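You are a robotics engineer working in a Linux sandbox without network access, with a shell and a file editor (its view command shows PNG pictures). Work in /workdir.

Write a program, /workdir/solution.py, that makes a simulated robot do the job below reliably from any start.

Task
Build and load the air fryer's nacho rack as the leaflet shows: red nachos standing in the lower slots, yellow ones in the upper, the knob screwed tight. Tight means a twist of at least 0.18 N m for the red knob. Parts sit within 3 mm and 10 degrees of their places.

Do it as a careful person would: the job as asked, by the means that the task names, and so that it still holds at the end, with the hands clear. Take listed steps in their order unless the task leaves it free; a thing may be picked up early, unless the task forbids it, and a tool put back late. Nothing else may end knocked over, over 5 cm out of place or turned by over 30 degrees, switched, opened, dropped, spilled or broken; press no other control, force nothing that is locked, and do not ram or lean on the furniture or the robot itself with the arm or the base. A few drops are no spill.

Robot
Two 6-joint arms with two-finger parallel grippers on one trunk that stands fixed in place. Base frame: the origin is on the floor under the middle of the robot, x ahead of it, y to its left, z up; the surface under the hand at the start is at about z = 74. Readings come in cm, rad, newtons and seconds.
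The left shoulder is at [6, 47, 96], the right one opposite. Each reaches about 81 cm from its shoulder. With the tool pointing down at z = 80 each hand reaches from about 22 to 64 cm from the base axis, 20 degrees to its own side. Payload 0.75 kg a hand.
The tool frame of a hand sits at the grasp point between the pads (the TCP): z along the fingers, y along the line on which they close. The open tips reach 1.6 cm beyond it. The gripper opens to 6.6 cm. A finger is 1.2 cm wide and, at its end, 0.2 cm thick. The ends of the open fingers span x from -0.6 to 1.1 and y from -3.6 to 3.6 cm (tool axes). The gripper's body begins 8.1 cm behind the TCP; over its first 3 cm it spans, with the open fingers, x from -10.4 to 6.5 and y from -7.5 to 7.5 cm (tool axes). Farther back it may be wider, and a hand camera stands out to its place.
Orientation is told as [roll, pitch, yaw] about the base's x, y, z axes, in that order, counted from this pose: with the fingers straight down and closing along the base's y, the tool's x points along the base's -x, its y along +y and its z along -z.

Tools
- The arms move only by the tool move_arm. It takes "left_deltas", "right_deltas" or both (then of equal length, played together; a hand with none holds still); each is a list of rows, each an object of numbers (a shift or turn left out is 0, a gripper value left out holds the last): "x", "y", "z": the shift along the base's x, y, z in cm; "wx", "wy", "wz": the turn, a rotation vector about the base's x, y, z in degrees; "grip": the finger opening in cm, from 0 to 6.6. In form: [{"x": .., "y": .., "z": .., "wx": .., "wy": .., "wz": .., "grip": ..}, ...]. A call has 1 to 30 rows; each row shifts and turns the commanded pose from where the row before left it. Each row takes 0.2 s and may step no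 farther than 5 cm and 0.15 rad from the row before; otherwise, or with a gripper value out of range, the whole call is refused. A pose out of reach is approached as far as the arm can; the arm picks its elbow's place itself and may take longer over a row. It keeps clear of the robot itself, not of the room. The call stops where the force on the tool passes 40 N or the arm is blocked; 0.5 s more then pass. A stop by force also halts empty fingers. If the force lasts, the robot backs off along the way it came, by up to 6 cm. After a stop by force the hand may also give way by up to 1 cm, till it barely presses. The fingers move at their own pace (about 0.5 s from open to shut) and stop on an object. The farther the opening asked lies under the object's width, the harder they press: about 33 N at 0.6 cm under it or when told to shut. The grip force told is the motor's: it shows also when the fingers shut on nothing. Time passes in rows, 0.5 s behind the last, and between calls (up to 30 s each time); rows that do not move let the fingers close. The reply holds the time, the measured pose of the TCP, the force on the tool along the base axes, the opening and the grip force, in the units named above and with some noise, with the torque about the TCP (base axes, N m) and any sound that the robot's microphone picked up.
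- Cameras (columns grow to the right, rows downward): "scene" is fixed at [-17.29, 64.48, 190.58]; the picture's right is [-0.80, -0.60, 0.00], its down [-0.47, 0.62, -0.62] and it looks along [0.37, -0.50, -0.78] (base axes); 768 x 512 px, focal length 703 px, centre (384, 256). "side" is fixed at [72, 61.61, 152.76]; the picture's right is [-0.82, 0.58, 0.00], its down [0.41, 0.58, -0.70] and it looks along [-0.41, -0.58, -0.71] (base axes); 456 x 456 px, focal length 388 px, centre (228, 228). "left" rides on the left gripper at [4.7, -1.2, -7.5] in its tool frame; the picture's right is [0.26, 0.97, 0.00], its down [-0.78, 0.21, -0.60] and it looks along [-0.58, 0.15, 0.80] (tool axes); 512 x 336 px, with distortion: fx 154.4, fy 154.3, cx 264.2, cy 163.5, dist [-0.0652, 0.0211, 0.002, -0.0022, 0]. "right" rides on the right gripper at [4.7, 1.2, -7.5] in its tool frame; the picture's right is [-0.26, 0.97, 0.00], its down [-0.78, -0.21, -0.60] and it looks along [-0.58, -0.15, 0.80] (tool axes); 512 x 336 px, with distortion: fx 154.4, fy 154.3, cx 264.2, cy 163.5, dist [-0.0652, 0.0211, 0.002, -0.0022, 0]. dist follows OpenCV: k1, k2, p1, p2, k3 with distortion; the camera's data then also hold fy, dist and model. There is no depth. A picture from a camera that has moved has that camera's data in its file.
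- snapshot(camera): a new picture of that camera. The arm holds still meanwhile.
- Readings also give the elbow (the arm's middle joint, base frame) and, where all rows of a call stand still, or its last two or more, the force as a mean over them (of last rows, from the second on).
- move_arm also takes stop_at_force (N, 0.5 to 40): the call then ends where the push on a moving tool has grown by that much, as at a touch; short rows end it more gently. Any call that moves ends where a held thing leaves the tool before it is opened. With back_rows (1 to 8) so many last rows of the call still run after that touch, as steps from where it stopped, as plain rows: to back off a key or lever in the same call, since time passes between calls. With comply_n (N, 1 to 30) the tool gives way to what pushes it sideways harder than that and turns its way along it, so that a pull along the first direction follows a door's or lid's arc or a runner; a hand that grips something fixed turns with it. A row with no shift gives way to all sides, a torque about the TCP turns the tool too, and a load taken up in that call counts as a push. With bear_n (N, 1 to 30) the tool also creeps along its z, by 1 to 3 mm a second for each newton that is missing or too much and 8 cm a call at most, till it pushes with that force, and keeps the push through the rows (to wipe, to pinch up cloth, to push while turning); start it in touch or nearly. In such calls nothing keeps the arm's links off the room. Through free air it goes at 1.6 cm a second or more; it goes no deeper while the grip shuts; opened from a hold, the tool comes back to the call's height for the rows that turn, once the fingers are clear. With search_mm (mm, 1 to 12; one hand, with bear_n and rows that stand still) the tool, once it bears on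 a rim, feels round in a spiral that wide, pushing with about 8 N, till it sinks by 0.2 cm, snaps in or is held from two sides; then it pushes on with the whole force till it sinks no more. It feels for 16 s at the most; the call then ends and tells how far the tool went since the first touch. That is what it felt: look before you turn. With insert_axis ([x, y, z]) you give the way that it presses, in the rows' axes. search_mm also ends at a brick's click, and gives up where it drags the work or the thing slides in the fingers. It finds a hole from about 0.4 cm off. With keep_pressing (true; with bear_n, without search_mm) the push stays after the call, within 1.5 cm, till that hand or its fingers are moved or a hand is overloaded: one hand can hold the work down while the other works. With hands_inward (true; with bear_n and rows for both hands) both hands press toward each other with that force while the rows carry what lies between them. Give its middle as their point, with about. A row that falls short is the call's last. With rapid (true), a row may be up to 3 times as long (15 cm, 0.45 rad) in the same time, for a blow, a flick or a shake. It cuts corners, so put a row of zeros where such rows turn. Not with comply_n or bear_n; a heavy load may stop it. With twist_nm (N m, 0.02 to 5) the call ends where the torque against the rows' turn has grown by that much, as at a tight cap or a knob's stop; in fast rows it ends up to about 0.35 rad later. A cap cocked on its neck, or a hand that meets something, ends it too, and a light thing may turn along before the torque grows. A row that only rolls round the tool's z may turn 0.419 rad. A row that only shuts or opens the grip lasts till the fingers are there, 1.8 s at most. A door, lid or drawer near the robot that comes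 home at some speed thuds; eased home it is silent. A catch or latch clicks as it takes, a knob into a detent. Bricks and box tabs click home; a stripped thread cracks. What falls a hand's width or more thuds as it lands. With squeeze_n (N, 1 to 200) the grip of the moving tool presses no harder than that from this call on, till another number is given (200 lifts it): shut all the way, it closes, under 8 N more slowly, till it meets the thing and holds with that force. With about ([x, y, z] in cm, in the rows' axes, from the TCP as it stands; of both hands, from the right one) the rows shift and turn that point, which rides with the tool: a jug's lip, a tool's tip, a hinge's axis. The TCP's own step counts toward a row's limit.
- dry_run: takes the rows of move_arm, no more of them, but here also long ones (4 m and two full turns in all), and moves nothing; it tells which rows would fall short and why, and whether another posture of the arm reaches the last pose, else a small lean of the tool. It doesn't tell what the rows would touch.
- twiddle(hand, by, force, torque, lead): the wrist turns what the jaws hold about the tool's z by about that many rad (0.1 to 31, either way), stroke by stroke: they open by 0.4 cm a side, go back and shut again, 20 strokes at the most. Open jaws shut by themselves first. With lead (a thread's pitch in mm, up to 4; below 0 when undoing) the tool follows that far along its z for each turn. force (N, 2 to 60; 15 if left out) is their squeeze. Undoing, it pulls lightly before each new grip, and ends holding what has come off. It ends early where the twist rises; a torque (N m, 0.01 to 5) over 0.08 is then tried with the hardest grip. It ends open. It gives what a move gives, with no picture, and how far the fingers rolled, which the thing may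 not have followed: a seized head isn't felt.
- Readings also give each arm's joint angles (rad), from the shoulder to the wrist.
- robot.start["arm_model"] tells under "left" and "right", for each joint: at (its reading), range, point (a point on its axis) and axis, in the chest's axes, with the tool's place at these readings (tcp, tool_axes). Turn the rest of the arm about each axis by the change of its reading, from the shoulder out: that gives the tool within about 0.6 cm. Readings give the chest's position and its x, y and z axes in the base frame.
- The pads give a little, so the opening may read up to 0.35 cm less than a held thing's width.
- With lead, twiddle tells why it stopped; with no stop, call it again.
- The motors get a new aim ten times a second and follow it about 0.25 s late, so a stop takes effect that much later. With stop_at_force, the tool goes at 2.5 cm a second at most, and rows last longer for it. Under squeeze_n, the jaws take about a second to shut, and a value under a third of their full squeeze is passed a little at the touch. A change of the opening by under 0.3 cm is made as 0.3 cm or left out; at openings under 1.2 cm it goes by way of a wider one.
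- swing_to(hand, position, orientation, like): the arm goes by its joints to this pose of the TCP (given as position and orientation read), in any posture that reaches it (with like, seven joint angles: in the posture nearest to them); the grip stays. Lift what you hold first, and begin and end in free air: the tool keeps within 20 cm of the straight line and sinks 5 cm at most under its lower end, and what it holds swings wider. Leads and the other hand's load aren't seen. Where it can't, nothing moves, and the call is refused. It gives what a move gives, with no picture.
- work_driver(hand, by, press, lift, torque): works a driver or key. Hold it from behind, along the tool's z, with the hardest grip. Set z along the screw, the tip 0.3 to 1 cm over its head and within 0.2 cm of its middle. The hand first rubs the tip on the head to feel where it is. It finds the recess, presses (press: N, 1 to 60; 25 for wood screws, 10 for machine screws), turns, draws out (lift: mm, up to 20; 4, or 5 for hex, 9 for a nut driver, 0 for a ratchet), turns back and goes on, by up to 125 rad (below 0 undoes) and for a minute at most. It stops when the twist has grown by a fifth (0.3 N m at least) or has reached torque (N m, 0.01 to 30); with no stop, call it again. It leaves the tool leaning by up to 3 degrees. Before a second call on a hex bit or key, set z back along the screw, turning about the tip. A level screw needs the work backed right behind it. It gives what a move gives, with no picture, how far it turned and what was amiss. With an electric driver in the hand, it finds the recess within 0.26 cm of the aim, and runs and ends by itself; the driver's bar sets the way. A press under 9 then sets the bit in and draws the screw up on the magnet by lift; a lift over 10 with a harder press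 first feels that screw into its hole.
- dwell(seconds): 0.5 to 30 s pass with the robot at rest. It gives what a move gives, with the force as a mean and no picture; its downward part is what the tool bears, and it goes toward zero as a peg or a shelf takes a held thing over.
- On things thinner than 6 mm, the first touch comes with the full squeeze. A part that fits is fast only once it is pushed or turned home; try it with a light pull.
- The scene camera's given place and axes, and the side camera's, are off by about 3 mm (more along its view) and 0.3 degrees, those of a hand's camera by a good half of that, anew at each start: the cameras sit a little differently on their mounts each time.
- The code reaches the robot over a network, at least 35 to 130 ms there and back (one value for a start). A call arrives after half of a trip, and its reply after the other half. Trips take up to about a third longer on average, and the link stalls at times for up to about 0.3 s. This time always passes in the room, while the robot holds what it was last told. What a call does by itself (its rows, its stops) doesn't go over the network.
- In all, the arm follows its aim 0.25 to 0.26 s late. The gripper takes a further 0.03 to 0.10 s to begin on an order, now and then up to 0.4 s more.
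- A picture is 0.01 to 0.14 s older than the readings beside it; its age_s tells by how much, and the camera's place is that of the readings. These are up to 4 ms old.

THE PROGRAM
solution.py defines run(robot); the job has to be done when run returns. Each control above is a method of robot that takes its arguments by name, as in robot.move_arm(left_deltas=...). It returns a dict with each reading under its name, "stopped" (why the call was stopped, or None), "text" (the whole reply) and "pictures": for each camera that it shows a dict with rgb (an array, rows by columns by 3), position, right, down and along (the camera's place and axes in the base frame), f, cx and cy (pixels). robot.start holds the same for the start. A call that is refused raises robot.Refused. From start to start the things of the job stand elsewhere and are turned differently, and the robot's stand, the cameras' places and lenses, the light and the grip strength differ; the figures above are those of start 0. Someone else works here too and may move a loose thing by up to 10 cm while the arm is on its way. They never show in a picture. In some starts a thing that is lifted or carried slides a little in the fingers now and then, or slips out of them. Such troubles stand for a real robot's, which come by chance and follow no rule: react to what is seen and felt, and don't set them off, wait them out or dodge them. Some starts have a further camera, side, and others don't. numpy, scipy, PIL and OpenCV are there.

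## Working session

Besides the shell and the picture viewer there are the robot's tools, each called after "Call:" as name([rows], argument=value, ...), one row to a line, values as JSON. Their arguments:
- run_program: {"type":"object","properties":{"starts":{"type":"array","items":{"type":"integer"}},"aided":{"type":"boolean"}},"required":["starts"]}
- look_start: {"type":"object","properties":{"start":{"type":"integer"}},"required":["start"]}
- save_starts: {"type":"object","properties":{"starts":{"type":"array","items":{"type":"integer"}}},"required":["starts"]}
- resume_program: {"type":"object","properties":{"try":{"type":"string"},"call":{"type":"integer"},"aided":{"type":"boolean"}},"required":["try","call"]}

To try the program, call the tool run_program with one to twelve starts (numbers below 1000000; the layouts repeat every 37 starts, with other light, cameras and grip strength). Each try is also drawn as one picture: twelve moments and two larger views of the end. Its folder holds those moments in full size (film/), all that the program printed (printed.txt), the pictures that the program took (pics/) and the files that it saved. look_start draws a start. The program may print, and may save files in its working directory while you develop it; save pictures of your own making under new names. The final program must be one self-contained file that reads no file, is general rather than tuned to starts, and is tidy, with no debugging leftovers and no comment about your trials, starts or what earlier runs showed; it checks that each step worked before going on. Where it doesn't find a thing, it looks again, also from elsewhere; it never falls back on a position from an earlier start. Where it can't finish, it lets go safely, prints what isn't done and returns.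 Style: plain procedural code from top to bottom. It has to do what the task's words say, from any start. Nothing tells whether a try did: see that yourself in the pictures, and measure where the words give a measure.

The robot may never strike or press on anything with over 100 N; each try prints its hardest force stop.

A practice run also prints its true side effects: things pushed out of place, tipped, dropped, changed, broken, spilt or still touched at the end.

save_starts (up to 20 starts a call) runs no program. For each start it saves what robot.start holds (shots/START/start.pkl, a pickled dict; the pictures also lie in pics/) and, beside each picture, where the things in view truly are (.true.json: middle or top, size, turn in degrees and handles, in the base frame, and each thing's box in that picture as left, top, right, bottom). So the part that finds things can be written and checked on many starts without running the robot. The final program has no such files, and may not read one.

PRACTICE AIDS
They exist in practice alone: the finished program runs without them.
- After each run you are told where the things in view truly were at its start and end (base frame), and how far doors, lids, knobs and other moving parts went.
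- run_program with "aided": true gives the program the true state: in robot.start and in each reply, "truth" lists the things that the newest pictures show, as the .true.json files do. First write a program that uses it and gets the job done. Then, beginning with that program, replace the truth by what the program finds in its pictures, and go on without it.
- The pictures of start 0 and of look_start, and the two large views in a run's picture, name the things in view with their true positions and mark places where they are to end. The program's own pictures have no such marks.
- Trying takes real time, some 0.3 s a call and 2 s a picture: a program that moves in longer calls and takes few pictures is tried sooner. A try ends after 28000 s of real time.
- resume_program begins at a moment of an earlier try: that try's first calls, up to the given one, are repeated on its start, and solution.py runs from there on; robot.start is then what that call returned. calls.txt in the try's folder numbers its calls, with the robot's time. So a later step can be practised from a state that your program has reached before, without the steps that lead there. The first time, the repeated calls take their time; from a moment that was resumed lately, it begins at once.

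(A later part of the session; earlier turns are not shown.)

```bash
cd /workdir; grep -a '^!\|STOPPED' runs/055_start112/out.txt | head -50; cat tmp/t38.py; cat src/dev.py
```

```text
! up 1.2 to 0.2 lat 0.25 moved 0.01 open 0.25 ff 1.7 dF -3.1 pan [0. 0. 0.] 0.0 0 t 2.9
STOPPED 1160 stopped in row 1 (right hand): the held thing left the tool; the comma
! up 1.2 to 0.2 lat -0.33 moved 0.27 open 0.16 ff 22.0 dF 2.2 pan [0. 0. 0.] 0.0 0 t 3.4
! up 1.2 to 0.2 lat 0.24 moved 0.02 open 0.18 ff 13.8 dF 0.8 pan [0. 0. 0.] 0.0 0 t 2.2
STOPPED 1185 stopped in row 1 (right hand): the held thing left the tool; the comma
! up 1.2 to 0.2 lat -0.19 moved 0.06 open 0.23 ff 2.5 dF -3.2 pan [0. 0. 0.] 0.0 0 t 3.3
! up 1.2 to 0.2 lat 0.28 moved -0.12 open 0.23 ff 1.4 dF -4.6 pan [0. 0. 0.] 0.0 0 t 2.7
! up 1.2 to 0.2 lat -0.30 moved -0.02 open 0.28 ff 1.4 dF -8.0 pan [0. 0. 0.] 0.0 0 t 3.3
! up 1.2 to 0.1 lat 0.32 moved -0.05 open 0.18 ff 8.8 dF -2.0 pan [0. 0. 0.] 0.0 0 t 2.3
! up 1.2 to 0.1 lat -0.22 moved 0.15 open 0.23 ff 3.9 dF 3.4 pan [0. 0. 0.] 0.0 0 t 2.9
! up 1.2 to 0.1 lat 0.23 moved -0.14 open 0.25 ff 2.3 dF 0.9 pan [0. 0. 0.] 0.0 0 t 2.3
! up 1.2 to 0.1 lat -0.21 moved 0.10 open 0.23 ff 3.4 dF 2.1 pan [0. 0. 0.] 0.0 0 t 2.2
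! up 1.2 to 0.1 lat 0.20 moved -0.07 open 0.23 ff 3.7 dF -2.5 pan [0. 0. 0.] 0.0 0 t 2.9
! up 1.2 to 0.1 lat -0.30 moved 0.03 open 0.18 ff 8.7 dF -8.6 pan [0. 0. 0.] 0.0 0 t 2.4
! up 0.3 to 0.2 lat 0.29 moved -0.05 open 0.23 ff 1.3 dF -2.6 pan [0. 0. 0.] 0.0 0 t 3.0
! up 0.3 to 0.2 lat -0.37 moved 0.21 open 0.23 ff 6.1 dF 6.0 pan [0. 0. 0.] 0.0 0 t 2.7
STOPPED 1323 stopped in row 1 (right hand): the held thing left the tool; the comma
! up 0.3 to 0.2 lat 0.24 moved -0.07 open 0.14 ff 21.9 dF 14.7 pan [0. 0. 0.] 1.0 1 t 3.0
! up 0.3 to 0.2 lat -0.27 moved 0.27 open 0.14 ff 21.6 dF 1.8 pan [0.  0.1 0. ] 0.0 0 t 2.9
! up 0.3 to 0.2 lat 0.19 moved 0.03 open 0.23 ff 1.3 dF 2.4 pan [ 0.  -0.1  0. ] 0.0 0 t 2.7
! up 0.3 to 0.2 lat -0.34 moved 0.07 open 0.23 ff 1.4 dF 11.0 pan [0. 0. 0.] 0.0 0 t 2.7
! up 1.2 to 0.0 lat 0.33 moved -0.12 open 0.16 ff 13.5 dF -2.2 pan [0. 0. 0.] 0.0 0 t 2.4
! up 1.2 to 0.0 lat -0.27 moved 0.23 open 0.16 ff 10.3 dF 2.2 pan [0. 0. 0.] 0.0 0 t 2.4
! up 1.2 to 0.0 lat 0.18 moved -0.05 open 0.21 ff 4.0 dF 8.6 pan [0. 0. 0.] 0.0 0 t 2.9
! up 1.2 to 0.0 lat -0.29 moved 0.20 open 0.16 ff 12.0 dF 4.2 pan [0. 0. 0.] 0.0 0 t 2.4
! up 1.2 to 0.0 lat 0.22 moved -0.01 open 0.18 ff 9.6 dF -5.0 pan [0. 0. 0.] 0.0 0 t 2.3
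! up 1.2 to 0.0 lat -0.30 moved 0.09 open 0.21 ff 3.5 dF -6.6 pan [0. 0. 0.] 0.0 0 t 2.8
! up 0.3 to 0.0 lat 0.23 moved -0.09 open 0.16 ff 11.6 dF -0.3 pan [0. 0. 0.] 0.0 0 t 2.4
! up 0.3 to 0.0 lat -0.25 moved 0.08 open 0.18 ff 9.9 dF 2.8 pan [0. 0. 0.] -1.0 1 t 2.3
! up 0.3 to 0.0 lat 0.18 moved -0.14 open 0.16 ff 7.5 dF -7.4 pan [0. 0. 0.] 0.0 0 t 2.4
! up 0.3 to 0.0 lat -0.17 moved 0.06 open 0.28 ff 2.1 dF 2.8 pan [0. 0. 0.] 0.0 0 t 2.3
! up 0.3 to 0.0 lat 0.34 moved -0.12 open 0.23 ff 3.7 dF -3.2 pan [0.2 0.  0. ] 2.0 7 t 2.9
! up 0.3 to 0.0 lat -0.23 moved 0.12 open 0.21 ff 3.8 dF -1.9 pan [0. 0. 0.] 0.0 0 t 2.7
# jolts: changes of the reds and of the pan per kind of call, after the upper rack is on (arg 2: mark)
import sys; sys.path.insert(0,'/workdir/tmp')
from judge import *
from collections import defaultdict
C=defaultdict(lambda:[0,0,0,0]); ex=[]
for d in sorted(sum([glob.glob(f'/workdir/runs/{r}*') for r in sys.argv[1].split(',')],[])):
    K=pickle.load(open(d+'/marks.pkl','rb'))
    if '4' not in K: continue
    M=pickle.load(open(d+'/mov.pkl','rb')); prev=None
    for n,name,kw,o in M:
        if 'T' not in o: continue
        N=nachos(o['T']); pan=[t for t in o['T'] if 'pan' in t[0]]
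        side='left' if 'left_deltas' in kw else 'right'
        if prev and n>K['4'][0] and pan and prev[1]:
            near=np.hypot(*np.subtract(o[side+'_position'],pan[0][1])[:2])<9
            tag='<'.join([t for t in o['tag'].split('<') if t not in ('order','send','drive','grip_in_slot','move_nacho','fill_tier','real_run','experiment','run')][:3])+(' F%s'%kw['squeeze_n'] if 'squeeze_n' in kw else '')
            if near:
                ks=[k for k in N if k in prev[0] and k[0]=='r']; c=C[tag]; c[0]+=1
                c[1]+=any(abs(N[k][0]-prev[0][k][0])>0.16 for k in ks); c[2]+=any(abs(N[k][3]-prev[0][k][3])>3 for k in ks)
                c[3]+=np.hypot(*np.subtract(pan[0][1],prev[1][0][1])[:2])>0.15
                if 'squeeze_n' in kw and 'nacho' in tag: ex.append((tag,o[side+'_opening'],o[side+'_finger_force']))
        prev=N,pan
print('calls, radial, flips, pan moved')
for k,v in sorted(C.items(),key=lambda kv:-kv[1][1]-kv[1][2]):
    if v[1]+v[2]+v[3] or 'squeeze' in k: print(v,k)
for t in set(e[0] for e in ex): print(t,np.percentile([e[1:] for e in ex if e[0]==t],[0,50,100],axis=0).T.tolist())
# ---- development wrapper (never part of the final program)
import pickle, base64, zlib, time
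np.set_printoptions(precision=2, suppress=True, linewidth=160)
VERBOSE = False
DEV = SimpleNamespace(drives=[], n=0, log=[], moves=[], marks={}, last=None, truth=None)
class Spy:
    def __init__(s, robot): s._r = robot; s.Refused = robot.Refused; s.start = robot.start
    def __getattr__(s, name):
        f = getattr(s._r, name)
        def call(**kw):
            out = f(**kw); DEV.n += 1
            if name == 'snapshot':
                DEV.truth = out.get('truth')
                import sys
                fr = sys._getframe(1); tag = []
                while fr and len(tag) < 4: tag.append(fr.f_code.co_name); fr = fr.f_back
                arm = [a for a in job.arms if a.side == kw['camera']]
                DEV.log.append(dict(n=DEV.n, cam=kw['camera'], pic=dict(out['pictures'][kw['camera']]), truth=out.get('truth'), tag='<'.join(tag[1:]),
                                    job=freeze(('robot', 'floor'))))
            else:
                DEV.last = out
                import sys
                fr = sys._getframe(1); tag = []
                while fr and len(tag) < 7: tag.append(fr.f_code.co_name); fr = fr.f_back
                o = {k: v for k, v in out.items() if k not in ('pictures', 'truth')}; o['tag'] = '<'.join(tag)
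                T = out.get('truth'); T = T['things'] if isinstance(T, dict) else T
                o['T'] = [(t['name'], t['centre'], t['yaw'], t['tilt']) for t in T or []]
                DEV.moves.append((DEV.n, name, kw, o))
            return out
        return call
def freeze(skip):
    keep = [getattr(a, 'views', None) for a in job.arms]
    for a in job.arms: a.views = None
    out = pickle.dumps({k: v for k, v in vars(job).items() if k not in skip})
    for a, v in zip(job.arms, keep): a.views = v
    return out
def mark(name):
    f = job.floor; small = SimpleNamespace(points=f.points[0, 0], edge=(f.edge * 4).clip(0, 100).astype(np.int8), room=(f.room * 4).clip(-100, 100).astype(np.int8), n=len(f.points))
    DEV.marks[name] = (DEV.n, base64.b64encode(zlib.compress(pickle.dumps((freeze(('robot', 'floor')), small)))).decode())
    print('MARK', name, DEV.n, 't', DEV.last and DEV.last['clock'])
def restore(robot, n, blob):
    state, f = pickle.loads(zlib.decompress(base64.b64decode(blob))); vars(job).update(pickle.loads(state)); job.robot = robot; DEV.n = n
    half = (f.n - 1) / 2 * CELL; job.floor = SimpleNamespace(points=grid(f.points + half, half, CELL, job.table), edge=f.edge / 4, room=f.room / 4)
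def dump():
    open("out.txt", "w").write("\n".join(OUT) + "\n")
    pickle.dump(DEV.log, open('log.pkl', 'wb')); pickle.dump(DEV.moves, open('mov.pkl', 'wb')); pickle.dump(DEV.marks, open('marks.pkl', 'wb'))
    pickle.dump(DEV.drives, open('drives.pkl', 'wb'))
    if hasattr(DEV, 'extra'): pickle.dump(DEV.extra, open('extra.pkl', 'wb'))
def err(arm, pose):
    e = gap(pose, where(arm)); return np.r_[e[:3] * 10, e[3:] / DEG].round(1)
def six(p): return np.r_[p[:3, 3], turn_of(turn(z=-yaw_of(p)) @ p)[:2] / DEG, yaw_of(p) / DEG]
import builtins
OUT = []
def print(*a):
    line = " ".join(str(x) for x in a); OUT.append(line)
    if line.startswith(("UNFIN", "DROP", "STOP", "!")): builtins.print(line[:160])
def run(robot):
    try: experiment(Spy(robot))
    except Unfinished as e: print("UNFINISHED", e)
    finally: dump()
def truth(name):
    T = DEV.truth['things'] if isinstance(DEV.truth, dict) else DEV.truth
    return [t for t in T or [] if name in t['name']]
def brief(reply): return ' | '.join(l for l in reply['text'].split('\n') if not l.startswith(('left', 'right', 'chest', 'clock', 'stops so')))
def true_radii():
    R = truth('rack'); N = truth('nacho')
    if not R: return ''
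    top = max(R, key=lambda t: t['centre'][2]) if job.tier.foot > 5 else min(R, key=lambda t: apart(t['centre'], job.tier.pose[:3, 3]))
    out = [None] * 8
    for t in N:
        if apart(t['centre'], top['centre']) < 9 and 0 < t['centre'][2] - top['centre'][2] < 3:
            out[int(round((bearing(top['centre'], t['centre']) - yaw_of(job.tier.pose)) / (45 * DEG))) % 8] = round(float(apart(t['centre'], top['centre'])) - 5.3, 2)
    return out
```

```bash
cd /workdir; cat src/e_hand.py src/f_stack.py
```

```text
# ---------------------------------------------------------------- gripping and carrying

PINCH = 1.0
DECK_FRONT, DECK_TOP = 17.8, 84.0
HOUSING = np.r_[[(x, y, -8.1) for x in np.linspace(-10.4, 6.5, 12) for y in np.linspace(-7.5, 7.5, 9)],
                [(x, y, z) for x, z in ((6.5, -6.2), (5.2, -6.6), (4.0, -7.0)) for y in (-3, -1.5, 0, 1.5, 3)]]


def pinch_at(point, yaw, lean):
    """The tool's pose that has the point between the fingers' ends."""
    return tool_at(point, yaw, lean) @ shift(z=-PINCH)


def comfortable(arm, pose, reach=REACH):
    q = inverse(arm, pose)
    return reaches(arm, pose, reach) and 0.33 < q[4] < 2.1 and abs(q[3]) < 1.85 and abs(q[5]) < 2.9


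def at_cells(field, points):
    """The values that a map of the table has under the points."""
    cells = np.rint((points - job.floor.points[0, 0]) / CELL).astype(int).clip(0, len(field) - 1)
    return field[cells[..., 0], cells[..., 1]]


def awkwardness(arm, pose, opening, without):
    """What counts against a grip: a wrist turned far round, and a hand near the table or the things on it."""
    fingers = np.concatenate([(FINGER + (0, opening / 2, 0)) * (1, side, 1) for side in (-1, 1)])
    points = apply(pose, np.r_[fingers, HOUSING])
    post = (*job.pan.pose[:2, 3], 0.3 if job.top == TIP else 1.4, job.table + job.top)
    things = np.array(obstacles(without) + [post])
    beside = np.linalg.norm(points[:, None, :2] - things[:, :2], axis=2) - things[:, 2]
    foreign = at_cells(job.floor.room, points) + 0.3 * (points[:, 2] - job.table)
    deck = np.maximum(points[:, 0] - DECK_FRONT, points[:, 2] - DECK_TOP)
    clearance = min(np.maximum(beside, points[:, None, 2] - things[:, 3]).min(), foreign.min(), deck.min(),
                    points[len(fingers):, 2].min() - job.table)
    return 2 * abs(wrap(yaw_of(pose) - bearing(arm.shoulder, pose[:3, 3]))) + 25 * max(0.0, 1.1 - clearance)


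def grip_costs(arm, part, foot, lean, yaws, rise):
    """For each yaw, how awkward it is to hold the part with its foot at a place and to raise it from there."""
    poses = [pinch_at(np.add(foot, (0, 0, part.pinch)), yaw, lean) for yaw in yaws]
    without = [part, job.pan] if foot[2] > job.table + 0.5 else [part]
    return np.array([awkwardness(arm, pose, part.width + 2, without)
                     if comfortable(arm, pose, part.reach) and comfortable(arm, shift(z=rise) @ pose, part.reach)
                     else np.inf for pose in poses])


def plan_grip(arm, part, foot, rise, twist=None, step=10, most=90):
    """The cheapest way to take a part and set it down with its foot at a place: cost, grip here, grip there.

    twist, if given, is the turn that the part must get, up to quarter turns. The grips tried lie step degrees
    apart and lean by most degrees at most. The pan is best slid unturned, and its square post held by the flats.
    """
    yaws, best = yaw_of(part.pose) + np.arange(0, 360, step) * DEG, (np.inf, None, None)
    for lean in np.arange(0, min(part.lean, most) + 1, 2) * DEG:
        if lean / DEG > best[0]:
            break
        costs = (grip_costs(arm, part, part.pose[:3, 3], lean, yaws, min(rise, 4))[:, None]
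                 + grip_costs(arm, part, foot, lean, yaws + (twist or 0.0), rise) + lean / DEG)
        if twist is not None:
            costs[abs(wrap(yaws[:, None] - yaws, 90 * DEG)) > DEG] = np.inf
        if part is job.pan:
            costs += 30 * abs(wrap(yaws[:, None] - yaws)) + 25 * (part.width < 1) * np.sin(2 * (yaws - yaws[0])) ** 2
        i, j = np.unravel_index(costs.argmin(), costs.shape)
        if costs[i, j] < best[0]:
            best = (costs[i, j], pinch_at(part.pose[:3, 3] + (0, 0, part.pinch), yaws[i], lean),
                    pinch_at(np.add(foot, (0, 0, part.pinch)), yaws[j] + (twist or 0.0), lean))
    return best


def look_closely(arm, part, grasp):
    """Look at a part from just above its grip. Returns whether it is still there."""
    open_to(arm, part.width + 2)
    travel(arm, grasp @ shift(z=-3.2), rest=1)
    view = look(arm)
    if not see_again(job.tier if part is job.pan and job.tier else part, view):
        return False
    if part is job.pan and not job.tier:
        see_post(view)
    if part.name == "rack":
        square_up(view, part)
    return True


def close_in(arm, grasp, width, force=FIRM):
    """Go down to a grip from just above it, and shut the fingers. Returns whether they hold a thing of that width."""
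    glide(arm, shift(z=1.1) @ grasp, speed=8.0)
    lower(arm, grasp, 0.6)
    if shut_on(arm, width, force):
        if VERBOSE: print('  took', arm.opening, err(arm, grasp)) #DEV
        return True
    print('MISSED', DEV.n, width, arm.opening, err(arm, grasp)) #DEV
    let_go(arm, width)
    return False


def in_fingers(arm, pose):
    """The pose, in the tool's frame, of a thing that was at a pose and has been gripped about its middle."""
    held = inv(where(arm)) @ pose
    held[1, 3] = 0.0
    return held


def take_part(arm, part, grasp, force=FIRM):
    """Grip a part that the hand is above. Returns its pose in the hand, or None."""
    grasp = shift(*part.pose[:3, 3] + (0, 0, part.pinch) - apply(grasp, (0, 0, PINCH))) @ grasp
    return in_fingers(arm, part.pose) if close_in(arm, grasp, part.width, force) else None


def let_go(arm, width):
    """Open the fingers and draw them back."""
    open_to(arm, min(max(width, arm.opening) + 1.2, WIDE))
    glide(arm, shift(z=2) @ where(arm) @ shift(z=-2.0), speed=10.0, rest=1)


def in_hand(arm, part, held):
    """Look at a held part, since it may have slid in the fingers."""
    view = look(arm)
    seen, merit = refit(part, view, view.tool @ held, (0.3, 0.3, 0.3, 0.05, 0.05, part.spin / 3))
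    if VERBOSE: print('  in hand', six(inv(view.tool @ held) @ seen)) #DEV
    return held if merit < 0.45 else inv(view.tool) @ seen


def whole(part):
    """The bodies of a part, with the knob's shank that hides under its head while it stands."""
    return part.bodies + [tube(1.0, 0, 1.75, 16)] * (part is job.knob)


def on_table(part, pose):
    """The shift up or down that brings a part's lowest point onto the table."""
    return shift(z=job.table - apply(pose, np.vstack(whole(part) + [np.zeros(3)]))[:, 2].min())


def set_down(arm, part, held, *ends):
    """Put a held part on the table, at the first of the tool's poses that it gets down to, and let go."""
    for end in ends:
        travel(arm, shift(z=2.0) @ end, speed=12.0, rest=1)
        held = in_hand(arm, part, held)
        if lower(arm, shift(z=-0.1) @ on_table(part, end @ held) @ end, 0.5) < 1.4:
            break
    ease(arm)
    pose = where(arm) @ held
    part.pose = placed(*pose[:2, 3], job.table, yaw_of(pose))
    let_go(arm, part.width)


def carry(arm, part, spot):
    """Move a small part to a free spot on the table."""
    for _ in range(4):
        locate(arm, part)
        cost, grasp, end = plan_grip(arm, part, spot, 5.0)
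        need(cost < np.inf, "the %s is out of reach" % part.name)
        print('carry', part.name, arm.side, round(cost, 1), six(grasp @ DOWN), six(end @ DOWN)) #DEV
        held = take_part(arm, part, grasp) if look_closely(arm, part, grasp) else None
        if held is None:
            continue
        with suppress(Dropped):
            set_down(arm, part, held, end, where(arm))
        recover(arm, part)
        if apart(part.pose[:3, 3], spot) < 3:
            return
    raise Unfinished("the %s could not be moved" % part.name)


# ---------------------------------------------------------------- fallen parts

def see_posture(arm, part, middle):
    """Look at a spot from two sides. Returns the pose of the part that stands or lies there, or None."""
    views, fits = [], []
    for aside in (-50, 50):
        travel(arm, vantage(arm, middle, 17, bearing(arm.shoulder, middle) + aside * DEG, 25 * DEG), rest=1)
        views.append(look(arm))
    paint, tilts = (wood_paint, (0, 80, 180)) if part is job.knob else (black_paint, (0, 90))
    for tilt in tilts:
        for yaw in np.arange(0, 360 if tilt % 180 else 45, 22.5):
            pose = placed(*middle, yaw * DEG) @ turn(y=tilt * DEG) @ shift(z=-part.height / 2)
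            spread = abs(pose[:3, :3].T) @ np.array([(1, 0.08), (1, 0.08), (0.1, 0.3)])
            pose = on_table(part, pose) @ pose
            fits.append(fit(views, paint, whole(part), pose, spread.T.ravel(), (10, 6, 3, 2, 1.5)))
    pose, _, count = max(fits, key=lambda found: found[2])
    print('posture', DEV.n, [(round(np.arccos(f[0][2, 2]) / DEG), f[2]) for f in fits], apply(pose, (0, 0, part.height / 2)), [(t['centre'], t['tilt']) for t in truth(part.name)]) #DEV
    return pose if count > 32 else None


def find_fallen(arm, part):
    """Look for a small part round its last place, in whichever posture it may rest."""
    last, gaps = part.pose[:3, 3], np.minimum(free_cells(0, [part])[1] + 1, job.floor.edge)
    for distance, within in ((22, 12), (36, 25), (None, 45)):
        if distance is None:
            views = look_over(arm, last)
        else:
            travel(arm, vantage(arm, last, distance), rest=1)
            views = [look(arm)]
        places = find_discs(views, part.colours + [GREY], part.radius, job.table + 1.5, last, within)
        for middle in [middle for middle in places if at_cells(gaps, middle) > 0.3][:3]:
            pose = see_posture(arm, part, middle)
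            if pose is not None:
                return pose
    raise Unfinished("the %s fell and was not found" % part.name)


def plan_tumble(arm, part, spot):
    """The best way to take a fallen part and set it down at a spot, more upright: cost, grip here, grip there."""
    belly, best = apply(part.pose, (0, 0, part.height - 0.9)), (np.inf, None, None)
    belly[2] = max(belly[2], job.table + 1.2)
    for yaw, lean in product(yaw_of(part.pose) + np.arange(0, 360, 45) * DEG, np.arange(-45, 51, 5) * DEG):
        grasp = pinch_at(belly, yaw, lean)
        if abs(grasp[:3, 1] @ part.pose[:3, 2]) > 0.3 or not comfortable(arm, grasp):
            continue
        for side, over in product((-90, 90), (-90, -75, 0, 75, 90)):
            end = pinch_at(spot, bearing(arm.shoulder, spot) + side * DEG, lean + over * DEG)
            rest = end @ inv(grasp) @ part.pose
            end = on_table(part, rest) @ end
            cost = sum(awkwardness(arm, pose, part.width + 2, [part]) + 5 * (1 + pose[2, 2]) for pose in (grasp, end))
            cost += 0.5 * np.arccos(np.clip(rest[2, 2], -1, 1)) / DEG
            if cost < best[0] and comfortable(arm, end):
                best = cost, grasp, end
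    return best


def recover(arm, part):
    """Find a part that has left the hand; stand a small one up again if it has fallen over."""
    open_to(arm, part.width + 2)
    for _ in range(7):
        if job.busy is arm and apart(part.pose[:3, 3], where(arm)[:3, 3]) > 5:
            part.pose = shift(*where(arm)[:2, 3], job.table)
        if part.radius > 2:
            return
        part.pose = find_fallen(arm, part)
        if part.pose[2, 2] > 0.9:
            part.pose = placed(*part.pose[:2, 3], job.table, yaw_of(part.pose))
            return
        if nearer_arm(part.pose) is not arm:
            arm = nearer_arm(part.pose)
            continue
        cost, grasp, end = plan_tumble(arm, part, side_spot(arm, part, [job.pan.pose[:3, 3]]))
        need(cost < np.inf, "the %s fell out of reach" % part.name)
        print('tumble', DEV.n, round(cost, 1), six(grasp @ DOWN), six(end @ DOWN)) #DEV
        open_to(arm, part.width + 2)
        travel(arm, grasp @ shift(z=-3.2), rest=1)
        if close_in(arm, grasp, part.width):
            with suppress(Dropped):
                set_down(arm, part, in_fingers(arm, part.pose), end, where(arm))
    raise Unfinished("the %s could not be stood up again" % part.name)


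# ---------------------------------------------------------------- making room

def free_cells(radius, without):
    """The table's cells, and at each the gap that a disc there leaves to the other things."""
    points = job.floor.points
    gaps = [apart(points.T, thing).T - thing[2] for thing in obstacles(without)]
    return points, np.min(gaps + [job.floor.room, points[..., 0] - DECK_FRONT], 0) - radius


def small_parts():
    return [part for part in job.loose if part.radius < 2]


def pan_route(main, most):
    """Straight legs along which the pan slides to within a distance of the main arm, and also toward the other."""
    points, gaps = free_cells(job.pan.radius, [job.pan] + small_parts())
    gaps = np.minimum(gaps, job.floor.edge - 5.7)
    cost = 0.3 * np.maximum(11 - job.floor.edge, 0) + 1.4 * np.maximum(8.5 - job.floor.edge, 0)
    cost += 0.6 * np.maximum(3 - gaps, 0)
    for arm in job.arms:
        distance = apart(points.T, arm.shoulder).T
        for limit, weight in ((most, 3), (most + 1, 6)) if arm is main else ((57, 1), (67, 3)):
            cost += weight * np.maximum(distance - limit, 0)
    for part in small_parts():
        cost += 1.5 * (apart(points.T, part.pose[:3, 3]).T < 12)
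    route, ends = [job.pan.pose[:3, 3]], points[gaps > 0.8]
    for _ in range(3):
        ways = route[-1] + (ends - route[-1]) * np.linspace(0, 1, 30)[:, None, None]
        open_way = at_cells(gaps, ways).min(0) >= min(0.8, at_cells(gaps, route[-1]) - 0.2)
        gains = np.where(open_way, at_cells(cost, route[-1]) - at_cells(cost, ends), 0)
        gains -= 0.02 * apart(ends.T, route[-1])
        if len(ends) == 0 or gains.max() < 2.5:
            break
        route.append(ends[gains.argmax()])
    return route


def side_spot(arm, part, way):
    """A free place for a small part, well within the arm's reach and away from the pan's way."""
    points, gaps = free_cells(part.radius, [part])
    distance = apart(points.T, arm.shoulder).T
    cost = (4 * np.maximum(4 - gaps, 0) + 0.1 * apart(points.T, part.pose[:3, 3]).T
            + 40 * np.maximum(3.5 - job.floor.edge, 0) + 0.4 * np.maximum(9 - job.floor.edge, 0)
            + 2 * np.maximum(distance - 53, 0) + 2 * np.maximum(28 - distance, 0)
            + 2 * np.maximum(17 - np.min([apart(points.T, point).T for point in way], 0), 0))
    for other in job.arms:
        cost += 100 * (side_of(other) * apply(inv(other.stand.pose), points)[..., 1] > -7)
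    return points[np.unravel_index(cost.argmin(), cost.shape)]


def nearer_arm(pose):
    return min(job.arms, key=lambda arm: apart(arm.shoulder, pose[:3, 3]))


def slide_pan(spot):
    """Slide the pan straight to a spot, by its post or the hub of the upper rack: it is too heavy to lift."""
    arm = min(job.arms, key=lambda arm: plan_grip(arm, job.pan, spot, 0.0)[0])
    expected = job.pan.pose[:3, 3]
    locate(arm, job.pan)
    cost, grasp, end = plan_grip(arm, job.pan, spot, 0.0)
    need(cost < np.inf, "the pan is out of reach")
    if apart(expected, job.pan.pose[:3, 3]) > 2 or not look_closely(arm, job.pan, grasp):
        return
    held = take_part(arm, job.pan, grasp)
    if held is not None:
        print('slide', arm.side, six(grasp @ DOWN), six(end @ DOWN)) #DEV
        with suppress(Dropped):
            glide(arm, shift(z=where(arm)[2, 3] - end[2, 3]) @ end, speed=4.0, rest=1)
        if VERBOSE: print('  slid', err(arm, end), arm.force, arm.opening) #DEV
        pose = where(arm) @ held
        pose = placed(*pose[:2, 3], job.table, yaw_of(pose))
        if job.tier:
            job.tier.pose = pose @ inv(job.pan.pose) @ job.tier.pose
        job.pan.pose = pose
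        let_go(arm, job.pan.width)
        locate(arm, job.pan)


def bring_pan(main, most=54.5):
    """Move the pan to where the arms reach it, and the small parts out of its way.

    Under the upper rack, nachos that a jolt tips over cannot be righted: with it on, the pan moves only if it must.
    """
    for _ in range(12):
        if job.tier and job.tier.foot > BOSS and apart(main.shoulder, job.pan.pose[:3, 3]) < most + 2:
            return
        route = pan_route(main, most)
        print('pan route', np.array(route)[:, :2].round(1).tolist(), np.array([apart(a.shoulder, route[-1]) for a in job.arms]), main.side) #DEV
        if apart(route[0], route[-1]) < 1.2:
            return
        way = np.concatenate([np.linspace(a, b, 12) for a, b in zip(route, route[1:])])
        for part in small_parts():
            if apart(way[2:].T, part.pose[:3, 3]).min() < 11.5:
                arm = nearer_arm(part.pose)
                carry(arm, part, side_spot(arm, part, way))
        slide_pan(route[1])


# ---------------------------------------------------------------- stacking on the post

def find_post(arm, by_touch):
    """Find how the square post is turned: as the rack on it, or by touch.

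    The jaws come closest when they lie flat on two of the post's sides.
    """
    pan, felt, turns = job.pan, [], np.arange(90) * DEG
    locate(arm, pan)
    for _ in range(12):
        grasp = plan_grip(arm, pan, pan.pose[:3, 3], 0.0, step=90)[1]
        need(grasp is not None, "the pan is out of reach")
        if not felt:
            seen = look_closely(arm, pan, grasp)
            if seen and not by_touch:
                pan.pose = placed(*pan.pose[:3, 3], yaw_of(job.tier.pose))
                return
            if not seen or take_part(arm, pan, grasp) is None:
                locate(arm, pan)
                continue
        else:
            glide(arm, grasp)
            if not shut_on(arm, pan.width):
                felt = []
                let_go(arm, pan.width)
                continue
        felt = felt[-1:] + [(yaw_of(where(arm)), arm.opening)]
        print('feel', round(felt[-1][0] / DEG), arm.opening) #DEV
        middle = apply(where(arm) @ in_fingers(arm, shift(z=pan.pinch) @ pan.pose), (0, 0, 0))
        open_to(arm, pan.width + 2)
        if felt[-1][1] < 0.83:
            pan.pose = placed(*middle[:2], pan.pose[2, 3], felt[-1][0])
            glide(arm, shift(z=4) @ where(arm))
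            if look_closely(arm, pan, grasp):
                return
            felt = []
            continue
        misfit = sum(weight * (0.8 * (abs(np.cos(turns - yaw)) + abs(np.sin(turns - yaw))) - 0.05 - width) ** 2
                     for weight, (yaw, width) in zip((3, 1), felt[::-1]))
        pan.pose = placed(*middle[:2], pan.pose[2, 3], turns[misfit.argmin()])
    raise Unfinished("the pan's post was not found")


def sink(arm, goal, step, slack=0.55, guided=-np.inf):
    """Lower the tool to the goal; where the held part rests on an edge, stir it till it goes on."""
    left = lower(arm, goal, step, guided=guided)
    for radius in (0.12, 0.2, 0.3, 0.4):
        if left < slack:
            break
        print('wiggle', DEV.n, radius, err(arm, goal), arm.force) #DEV
        wiggle(arm, radius, 0.4 * radius)
        if where(arm)[2, 3] - goal[2, 3] < left - 0.15:
            left = lower(arm, goal, step, guided=guided)
    ease(arm)
    return left < slack


def slide_on(arm, seated, seat):
    """Lower a held part over the post till the tool is at its seated pose. Returns whether it got there."""
    stages = (TIP + 0.15, 0.5), (SHOULDER + 0.15, 0.4), (SHOULDER - 1.0, 0.3), (seat, 0.9)
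    return all(sink(arm, shift(z=height - seat) @ seated, step) for height, step in stages)


def try_on_post(arm, part, seat):
    """Take a part and slide it down the post, till its foot is at the given height. Returns whether it got there."""
    locate(arm, part)
    foot, rise = job.pan.pose[:3, 3] + (0, 0, seat), TIP + 1.5 - seat
    grasp = plan_grip(arm, part, foot, rise)[1]
    need(grasp is not None, "the %s is out of reach" % part.name)
    if not look_closely(arm, part, grasp):
        return False
    twist = yaw_of(job.pan.pose) - yaw_of(part.pose) if part.name == "rack" else None
    cost, grasp, end = plan_grip(arm, part, foot, rise, twist)
    need(cost < np.inf, "the %s is out of reach" % part.name)
    print('put', part.name, arm.side, round(cost, 1), six(grasp @ DOWN), six(end @ DOWN)) #DEV
    held = take_part(arm, part, grasp)
    if held is None:
        return False
    grasp = where(arm)
    travel(arm, shift(z=rise) @ end, rest=1, speed=14.0)
    held = in_hand(arm, part, held)
    yaw = yaw_of(where(arm) @ held)
    if twist is not None:
        yaw += wrap(yaw_of(job.pan.pose) - yaw, 90 * DEG)
    if slide_on(arm, placed(*foot, yaw) @ inv(held), seat):
        part.pose = placed(*foot, yaw)
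        let_go(arm, part.width)
        return True
    glide(arm, shift(z=rise) @ end, speed=5.0)
    set_down(arm, part, held, grasp)
    recover(arm, part)
    return False


def put_on_post(arm, part):
    """Put a rack or the riser on the post, on top of what is there."""
    seat = job.pan.height if job.tier else BOSS
    for attempt in range(5):
        if part.name == "rack":
            find_post(arm, attempt > 0 or job.tier is None)
        else:
            locate(arm, job.pan)
        try:
            if try_on_post(arm, part, seat):
                break
        except Dropped:
            recover(arm, part)
    else:
        raise Unfinished("the %s did not go on the post" % part.name)
    job.loose = [other for other in job.loose if other is not part]
    part.foot, job.pan.height = seat, seat + part.height
    if part.name == "rack":
        part.square, job.tier = job.tier and job.tier.square, part
        locate(arm, part)
        print('tier', six(part.pose)) #DEV
        need(abs(part.pose[2, 3] - job.table - seat) < 0.55, "the rack is not seated")
    if part is job.riser:
        job.pan.pinch = SHOULDER - 0.25
    elif seat > BOSS:
        job.pan.pinch, job.pan.width = seat + part.pinch, part.width


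# ---------------------------------------------------------------- the knob

THREAD, TIGHT, PRESS = 0.55, 0.26, 2.5


def set_knob(arm):
    """Take the knob and set it on the post's threaded tip. Returns its pose in the hand, or None."""
    knob, seat = job.knob, job.pan.height
    locate(arm, job.pan)
    bring_pan(arm)
    foot = job.pan.pose[:3, 3] + (0, 0, seat + THREAD)
    locate(arm, knob)
    cost, grasp, end = plan_grip(arm, knob, foot, 2.0, step=45, most=0)
    print('knob', arm.side, round(cost, 1)) #DEV
    if cost > 20:
        carry(arm, knob, side_spot(arm, knob, [foot]))
        return None
    held = take_part(arm, knob, grasp) if look_closely(arm, knob, grasp) else None
    if held is None:
        return None
    grasp = where(arm)
    travel(arm, shift(z=2.0) @ end, rest=1)
    held = in_hand(arm, knob, held)
    resting = placed(*foot, yaw_of(where(arm) @ held)) @ inv(held)
    lower(arm, shift(z=TIP + 0.15 - seat - THREAD) @ resting, 0.5)
    if sink(arm, resting, 0.25, 0.4, guided=0.4):
        print('knob rests', err(arm, resting)) #DEV
        knob.pose = resting @ held
        return held
    glide(arm, shift(z=2.0) @ end, speed=5.0)
    set_down(arm, knob, held, grasp)
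    recover(arm, knob)
    return None


def regrip_knob(arm):
    """Grip the knob on the post anew, with the wrist turned far back. Returns its pose in the hand, or None."""
    knob = job.knob
    for _ in range(3):
        yaw = bearing(arm.shoulder, knob.pose[:3, 3]) + 125 * DEG
        grasp = pinch_at(apply(knob.pose, (0, 0, knob.pinch)), yaw + wrap(yaw_of(knob.pose) - yaw, 45 * DEG), 0)
        held = take_part(arm, knob, grasp, GENTLE) if look_closely(arm, knob, grasp) else None
        if held is not None:
            return held
        locate(arm, job.pan)
        bring_pan(arm)
        knob.pose = placed(*job.pan.pose[:2, 3], knob.pose[2, 3], yaw_of(knob.pose))
    return None


def tighten(arm, friction):
    """Turn on in small steps. Returns whether the twist has come up to TIGHT."""
    bear(arm, PRESS)
    twists = [0.0, 0.0]
    while len(twists) < 16 and np.mean(twists[-3:]) < TIGHT:
        roll(arm, 1.5 * DEG, 1, rest=3)
        twists.append(arm.twist - friction)
    print('tighten', np.array(twists[2:]), 'friction', round(friction, 2)) #DEV
    print("The knob bears a twist of %.2f N m." % np.mean(twists[-3:]))
    return np.mean(twists[-3:]) >= TIGHT


def turn_knob(arm, held):
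    """Screw the knob down stroke by stroke, pressing so that the pan stays. Returns whether it is tight."""
    knob, frictions, tight = job.knob, [], False
    for _ in range(20):
        squeeze(arm, FIRM)
        bear(arm, PRESS)
        roll(arm, 0.1, 1, rest=3)
        frictions.append(arm.twist)
        if roll(arm, 2.55 - arm.q[5], 30, twist_nm=0.12):
            tight = tighten(arm, max(np.median(frictions), 0.03))
        pose = where(arm) @ held
        knob.pose = placed(*pose[:2, 3], knob.pose[2, 3], yaw_of(pose))
        print('stroke', DEV.n, 'q5', round(arm.q[5], 2), six(knob.pose), 'over seat', round(knob.pose[2, 3] - job.pan.pose[2, 3] - job.pan.height, 2), round(frictions[-1], 2), arm.opening, [(t['centre'], t['yaw']) for t in truth('pan')]) #DEV
        bear(arm, 0.7)
        squeeze(arm, GENTLE)
        let_go(arm, knob.width)
        held = None if tight else regrip_knob(arm)
        if held is None:
            return tight
    let_go(arm, knob.width)
    raise Unfinished("the knob does not come tight")


def screw_knob(arm):
    """Screw the knob on the post, tight."""
    knob = job.knob
    for _ in range(6):
        try:
            held = set_knob(arm)
            if held is None:
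                continue
            job.loose = [other for other in job.loose if other is not knob]
            knob.foot, job.top = job.pan.height, job.pan.height + knob.height
            if turn_knob(arm, held):
                break
        except Dropped:
            pass
        knob.foot = 0.0
        recover(arm, knob)
    else:
        raise Unfinished("the knob did not go on the post")
    job.pan.pinch, job.pan.width = knob.foot + knob.pinch, knob.width
    view = locate(arm, job.pan)[-1]
    see_again(knob, view)
    print('knob over seat', knob.pose[2, 3] - job.pan.pose[2, 3] - knob.foot) #DEV
    need(knob.pose[2, 3] - job.pan.pose[2, 3] < knob.foot + 0.4, "the knob is tight but not down on the rack")
```

```bash
cd /workdir; cat src/d_find.py | sed -n 1,140p; cat tmp/ed.py; cat tmp/judge.py; cat tmp/res.py
```

```text
# ---------------------------------------------------------------- the things of the job

def tube(radius, low, high, count=40):
    return np.r_[ring(radius, low, count), ring(radius, high, count)]


def box(length, width, low, high):
    return np.array([(a * length / 2, b * width / 2, z) for a in (-1, 1) for b in (-1, 1) for z in (low, high)])


def dark_paint(view):
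    return view.rgb[..., 2]


def black_paint(view):
    return 2 * view.rgb[..., 2] - view.rgb[..., 0]


def steel_paint(view):
    return -view.rgb[..., 0]


def wood_paint(view):
    return view.rgb[..., 2] - view.rgb[..., 0]


def red_paint(view):
    return 2 * view.rgb[..., 1] - view.rgb[..., 0] - view.rgb[..., 2]


def yellow_paint(view):
    return -red_paint(view)


def hiding(paint, bodies):
    """A paint like the given one that leaves out what the bodies hide."""
    def painted(view):
        image = paint(view).copy()
        for body in bodies:
            image[cover(view, body)] = np.nan
        return image

    return painted


PAINTS = {"black": black_paint, "red": red_paint, "yellow": yellow_paint, "dark": dark_paint, "wood": wood_paint,
          "grey": rack_paint}
BOSS, SHOULDER, TIP = 1.1, 8.55, 10.1
POST_TIP = tube(0.3, SHOULDER, TIP, 16)
NACHO = np.array([(x + 0.35 * np.cos(a), y, z + 0.35 * np.sin(a)) for x, z in ((-2.23, 0.35), (2.23, 0.35), (0, 4.15))
                  for a in np.arange(12) * np.pi / 6 for y in (-0.15, 0.15)])
WALL_HEIGHT, WALL_WIDTH = 1.2, 0.8
WALLS = box(3.6, WALL_WIDTH, 0, WALL_HEIGHT)
NACHO_BACK = np.array([(side * 2.0 * t, 0, 4.25 - 3.6 * t) for side in (-1, 1) for t in np.linspace(0, 0.6, 6)])

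# Each thing's origin is under its middle. z: the height at which its colour is sought; pinch and width: where
# and how thick it is gripped; lean and reach: how far the tool may lean and the arm stretch with it; tilt: how
# far a nacho can tip over in its slots; strays: how else it may be off; opening: how wide the fingers may be there.
THINGS = {
    "pan": dict(colours=[DARK], radius=8.9, height=1.6, z=1.0, pinch=8.0, width=0.95, lean=56, reach=56.3,
                paint="dark", bodies=[np.r_[ring(8.76, 0, 60), ring(8.9, 1.53, 60)]], spin=1e-4),
    "rack": dict(colours=[GREY], radius=8.45, height=2.1, z=0.5, pinch=1.62, width=2.4, lean=36, reach=57.5,
                 paint="grey", bodies=HOLES, spin=0.3, tilt=9 * DEG, opening=3.0,
                 strays=[shift(x, 0, 0.27) @ turn(y=-8 * DEG * np.sign(x)) for x in (-0.8, 0.8, -1.4, 1.4)],
                 slots=[turn(z=45 * k * DEG) @ shift(5.3, 0, PLATE) for k in range(8)]),
    "riser": dict(colours=[DARK, GREY], radius=1.35, height=3.57, z=2.2, pinch=1.8, width=2.66, lean=50, reach=REACH,
                  paint="black", bodies=[tube(1.33, 0, 3.57, 24)], spin=1e-4),
    "knob": dict(colours=[RED], radius=1.35, height=3.06, z=2.5, pinch=1.8, width=2.65, lean=48, reach=REACH,
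                 paint="red", bodies=[apply(turn(z=22.5 * DEG), tube(1.4, 1.75, 3.06, 8))], spin=0.3),
    "stand": dict(radius=8.0, z=1.2,
                  paint="wood", bodies=[box(25.0, 7.17, 0, 1.17)], spin=0.1, tilt=6 * DEG, opening=2.4,
                  strays=[shift(x, y) for x in (-0.9, 0, 0.9) for y in (-0.45, 0, 0.45) if x or y],
                  slots=[placed((k - 3.5) * 3.1, 0, 1.2, np.pi / 2) for k in range(8)]),
}


def new_thing(name):
    return SimpleNamespace(name=name, pose=None, foot=0.0, load=[None] * 8, trouble=[0] * 8,
                           square=None, home=None, **THINGS[name])


def refit(thing, view, pose, spread=None):
    """A thing's pose near the given one, and how well the picture bears it out, from 0 to 1."""
    if spread is None:
        spread = (1, 1, 0.15, 0.02, 0.02, thing.spin) if thing.foot else (1, 1, 0.05, 0.002, 0.002, thing.spin)
    widths = {"rack": (4, 3, 2, 1.5), "stand": (10, 6, 3, 2, 1.5)}.get(thing.name, (6, 3, 2, 1.5))
    in_front = [apply(pose @ thing.slots[k], body) for k in (0, 7) if thing.name == "stand"
                for body in [WALLS] + [NACHO] * bool(thing.load[k])]
    pose, share, count = fit([view], hiding(PAINTS[thing.paint], in_front), thing.bodies, pose, spread, widths)
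    if VERBOSE: print('  refit', thing.name, six(pose), round(share, 2), count) #DEV
    unhidden = 1 - 0.04 * sum(map(bool, thing.load)) if thing.name == "rack" else 1
    return pose, share / unhidden * min(1, count / (8 * thing.radius))


def guess_stand(views, near, within):
    """The rough pose of a nacho stand, its long axis pointing away from the robot, in a list."""
    points, kinds = top_view(views, near, within + 15, job.table + 1.5)
    reds = cv2.blur((kinds == RED).astype(np.float32), (25, 25)) > 0.004
    cells, best = grid((0, 0), 15, CELL, 0), (0.45, [])
    for yaw in np.arange(-88, 90, 4) * DEG:
        local = abs(apply(turn(z=-yaw), cells))
        score = stand_out(kinds, [WOOD, RED], np.maximum(local[..., 0] - 12.5, local[..., 1] - 3.7))
        score *= (apart(points.T, near).T <= within) * (0.7 + 0.3 * reds)
        if score.max() > best[0]:
            best = score.max(), [placed(*points[np.unravel_index(score.argmax(), score.shape)][:2], job.table, yaw)]
    return best[1]


def guesses(thing, view, near, within):
    """Rough poses that a thing may have, within some distance of a place."""
    found, foot = [], job.table + thing.foot
    large = [other for other in job.loose if thing.name == "riser" and other.radius > 2]
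    places = [middle for middle in find_discs([view], thing.colours, thing.radius, foot + thing.z, near, within)
              if between_stands(middle) and all(apart(middle, other.pose[:3, 3]) > 8.5 for other in large)]
    for middle in places[:6]:
        guess = shift(middle[0], middle[1], foot)
        if thing.name == "rack":
            guess = match_holes(view, guess, 1.2)
        if thing.name in ("rack", "knob"):
            found += [guess, guess @ turn(z=22.5 * DEG)]
        else:
            found += [shift(*k * heading(bearing(view.pose[:3, 3], middle))) @ guess for k in (0, -0.9, 0.9)]
    return found


def seek(thing, views, near, within):
    """The pose of a thing that stands within some distance of a place, or None."""
    rough = guess_stand(views, near, within) if thing.name == "stand" else None
    best = 0.25 if rough else 0.55, None
    for view in views:
        for guess in guesses(thing, view, near, within) if rough is None else rough:
            pose, merit = refit(thing, view, guess)
            if thing.radius < 2:
                rim = outline(view, apply(pose, thing.bodies[0]))[0]
                merit *= np.isfinite(sample(view, view.clear, rim[None])).mean() ** 0.5
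            merit -= 0.004 * apart(pose[:3, 3], view.pose[:3, 3])
            if merit > best[0]:
                best = merit, pose
    return best[1]

def sub(f,a,b,n=1):
    s=open(f).read(); assert s.count(a)>=1,(f,a); assert n==0 or s.count(a)==n,(f,a,s.count(a)); open(f,'w').write(s.replace(a,b))
def cut(f,start,end,new=''):
    s=open(f).read(); i=s.index(start); j=s.index(end,i) if end else len(s); open(f,'w').write(s[:i]+new+s[j:])
A,B,C,D,E,F,G,H=['/workdir/src/%s.py'%n for n in 'a_arm b_see c_cal d_find e_hand f_stack g_nacho h_run'.split()]
# judge.py RUN : last known true offsets (radial, lateral, z, tilt) of the nachos in each tier, per-call flips
import sys,pickle,glob,numpy as np
np.set_printoptions(precision=2,suppress=True,linewidth=170)
def stream(d):
    M=pickle.load(open(d+'/mov.pkl','rb')); L=pickle.load(open(d+'/log.pkl','rb')); S=[]
    for n,name,kw,o in M:
        if 'T' in o: S.append((n,o['tag'],o['T']))
    for e in L:
        T=e['truth']; T=T['things'] if isinstance(T,dict) else T
        S.append((e['n'],'SNAP<'+e['tag'],[(t['name'],t['centre'],t['yaw'],t['tilt']) for t in T or []]))
    return sorted(S,key=lambda s:s[0])
def nachos(T):
    pan=[t for t in T if 'pan' in t[0]]; out={}
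    if not pan: return out
    p=pan[0]
    for name,c,yaw,tilt in T:
        if 'nacho' not in name or np.hypot(c[0]-p[1][0],c[1]-p[1][1])>9: continue
        z=77.7 if c[2]<80.5 else 83.4
        R=[t for t in T if 'rack' in t[0] and abs(t[1][2]-(z-1.6))<.3 and np.hypot(t[1][0]-p[1][0],t[1][1]-p[1][1])<1]
        if not R: continue
        d=np.subtract(c,R[0][1]); a=np.degrees(np.arctan2(d[1],d[0])); k=int(round((a-p[2])/45))%8
        out[('r' if z<80 else 'y')+str(k)]=(np.hypot(*d[:2])-5.3,np.radians((a-R[0][2]+22.5)%45-22.5)*5.3,c[2]-z,tilt)
    return out
if __name__=='__main__':
  for d in sorted(glob.glob(f'/workdir/runs/{sys.argv[1]}*')):
    S=stream(d); K=pickle.load(open(d+'/marks.pkl','rb')); m4=K['4'][0] if '4' in K else 0; state={}; ev=[(v[0],'|'+k+'|') for k,v in K.items() if k in '567']
    for n,tag,T in S:
        N=nachos(T); ch=[]
        for k,v in N.items():
            if k[0]=='r' and n>m4 and k in state and (state[k][3]>4)!=(v[3]>4): ch.append(('+' if v[3]>4 else '-')+k)
            state[k]=v
        if ch: ev.append((n,f"\n      {n} {''.join(ch)} "+tag.replace('order<','').replace('send<','').replace('drive<','')[:70]))
    bad={k:np.round(v,2).tolist() for k,v in state.items() if np.linalg.norm(v[:3])>0.26 or v[3]>4}
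    print(d[-8:],len(state),'worst %.2f'%max([np.linalg.norm(v[:3]) for v in state.values()]+[0]),bad,' '.join(e[1] for e in sorted(ev)))
import sys,pickle,glob
m=pickle.load(open(glob.glob(f'/workdir/runs/{sys.argv[1]}*')[0]+'/marks.pkl','rb')); n,b=m[sys.argv[2]]
open('/workdir/tmp/blob.py','w').write(f'N0={n}\nBLOB={b!r}\n'); print(n,len(b),{k:v[0] for k,v in m.items()})
```

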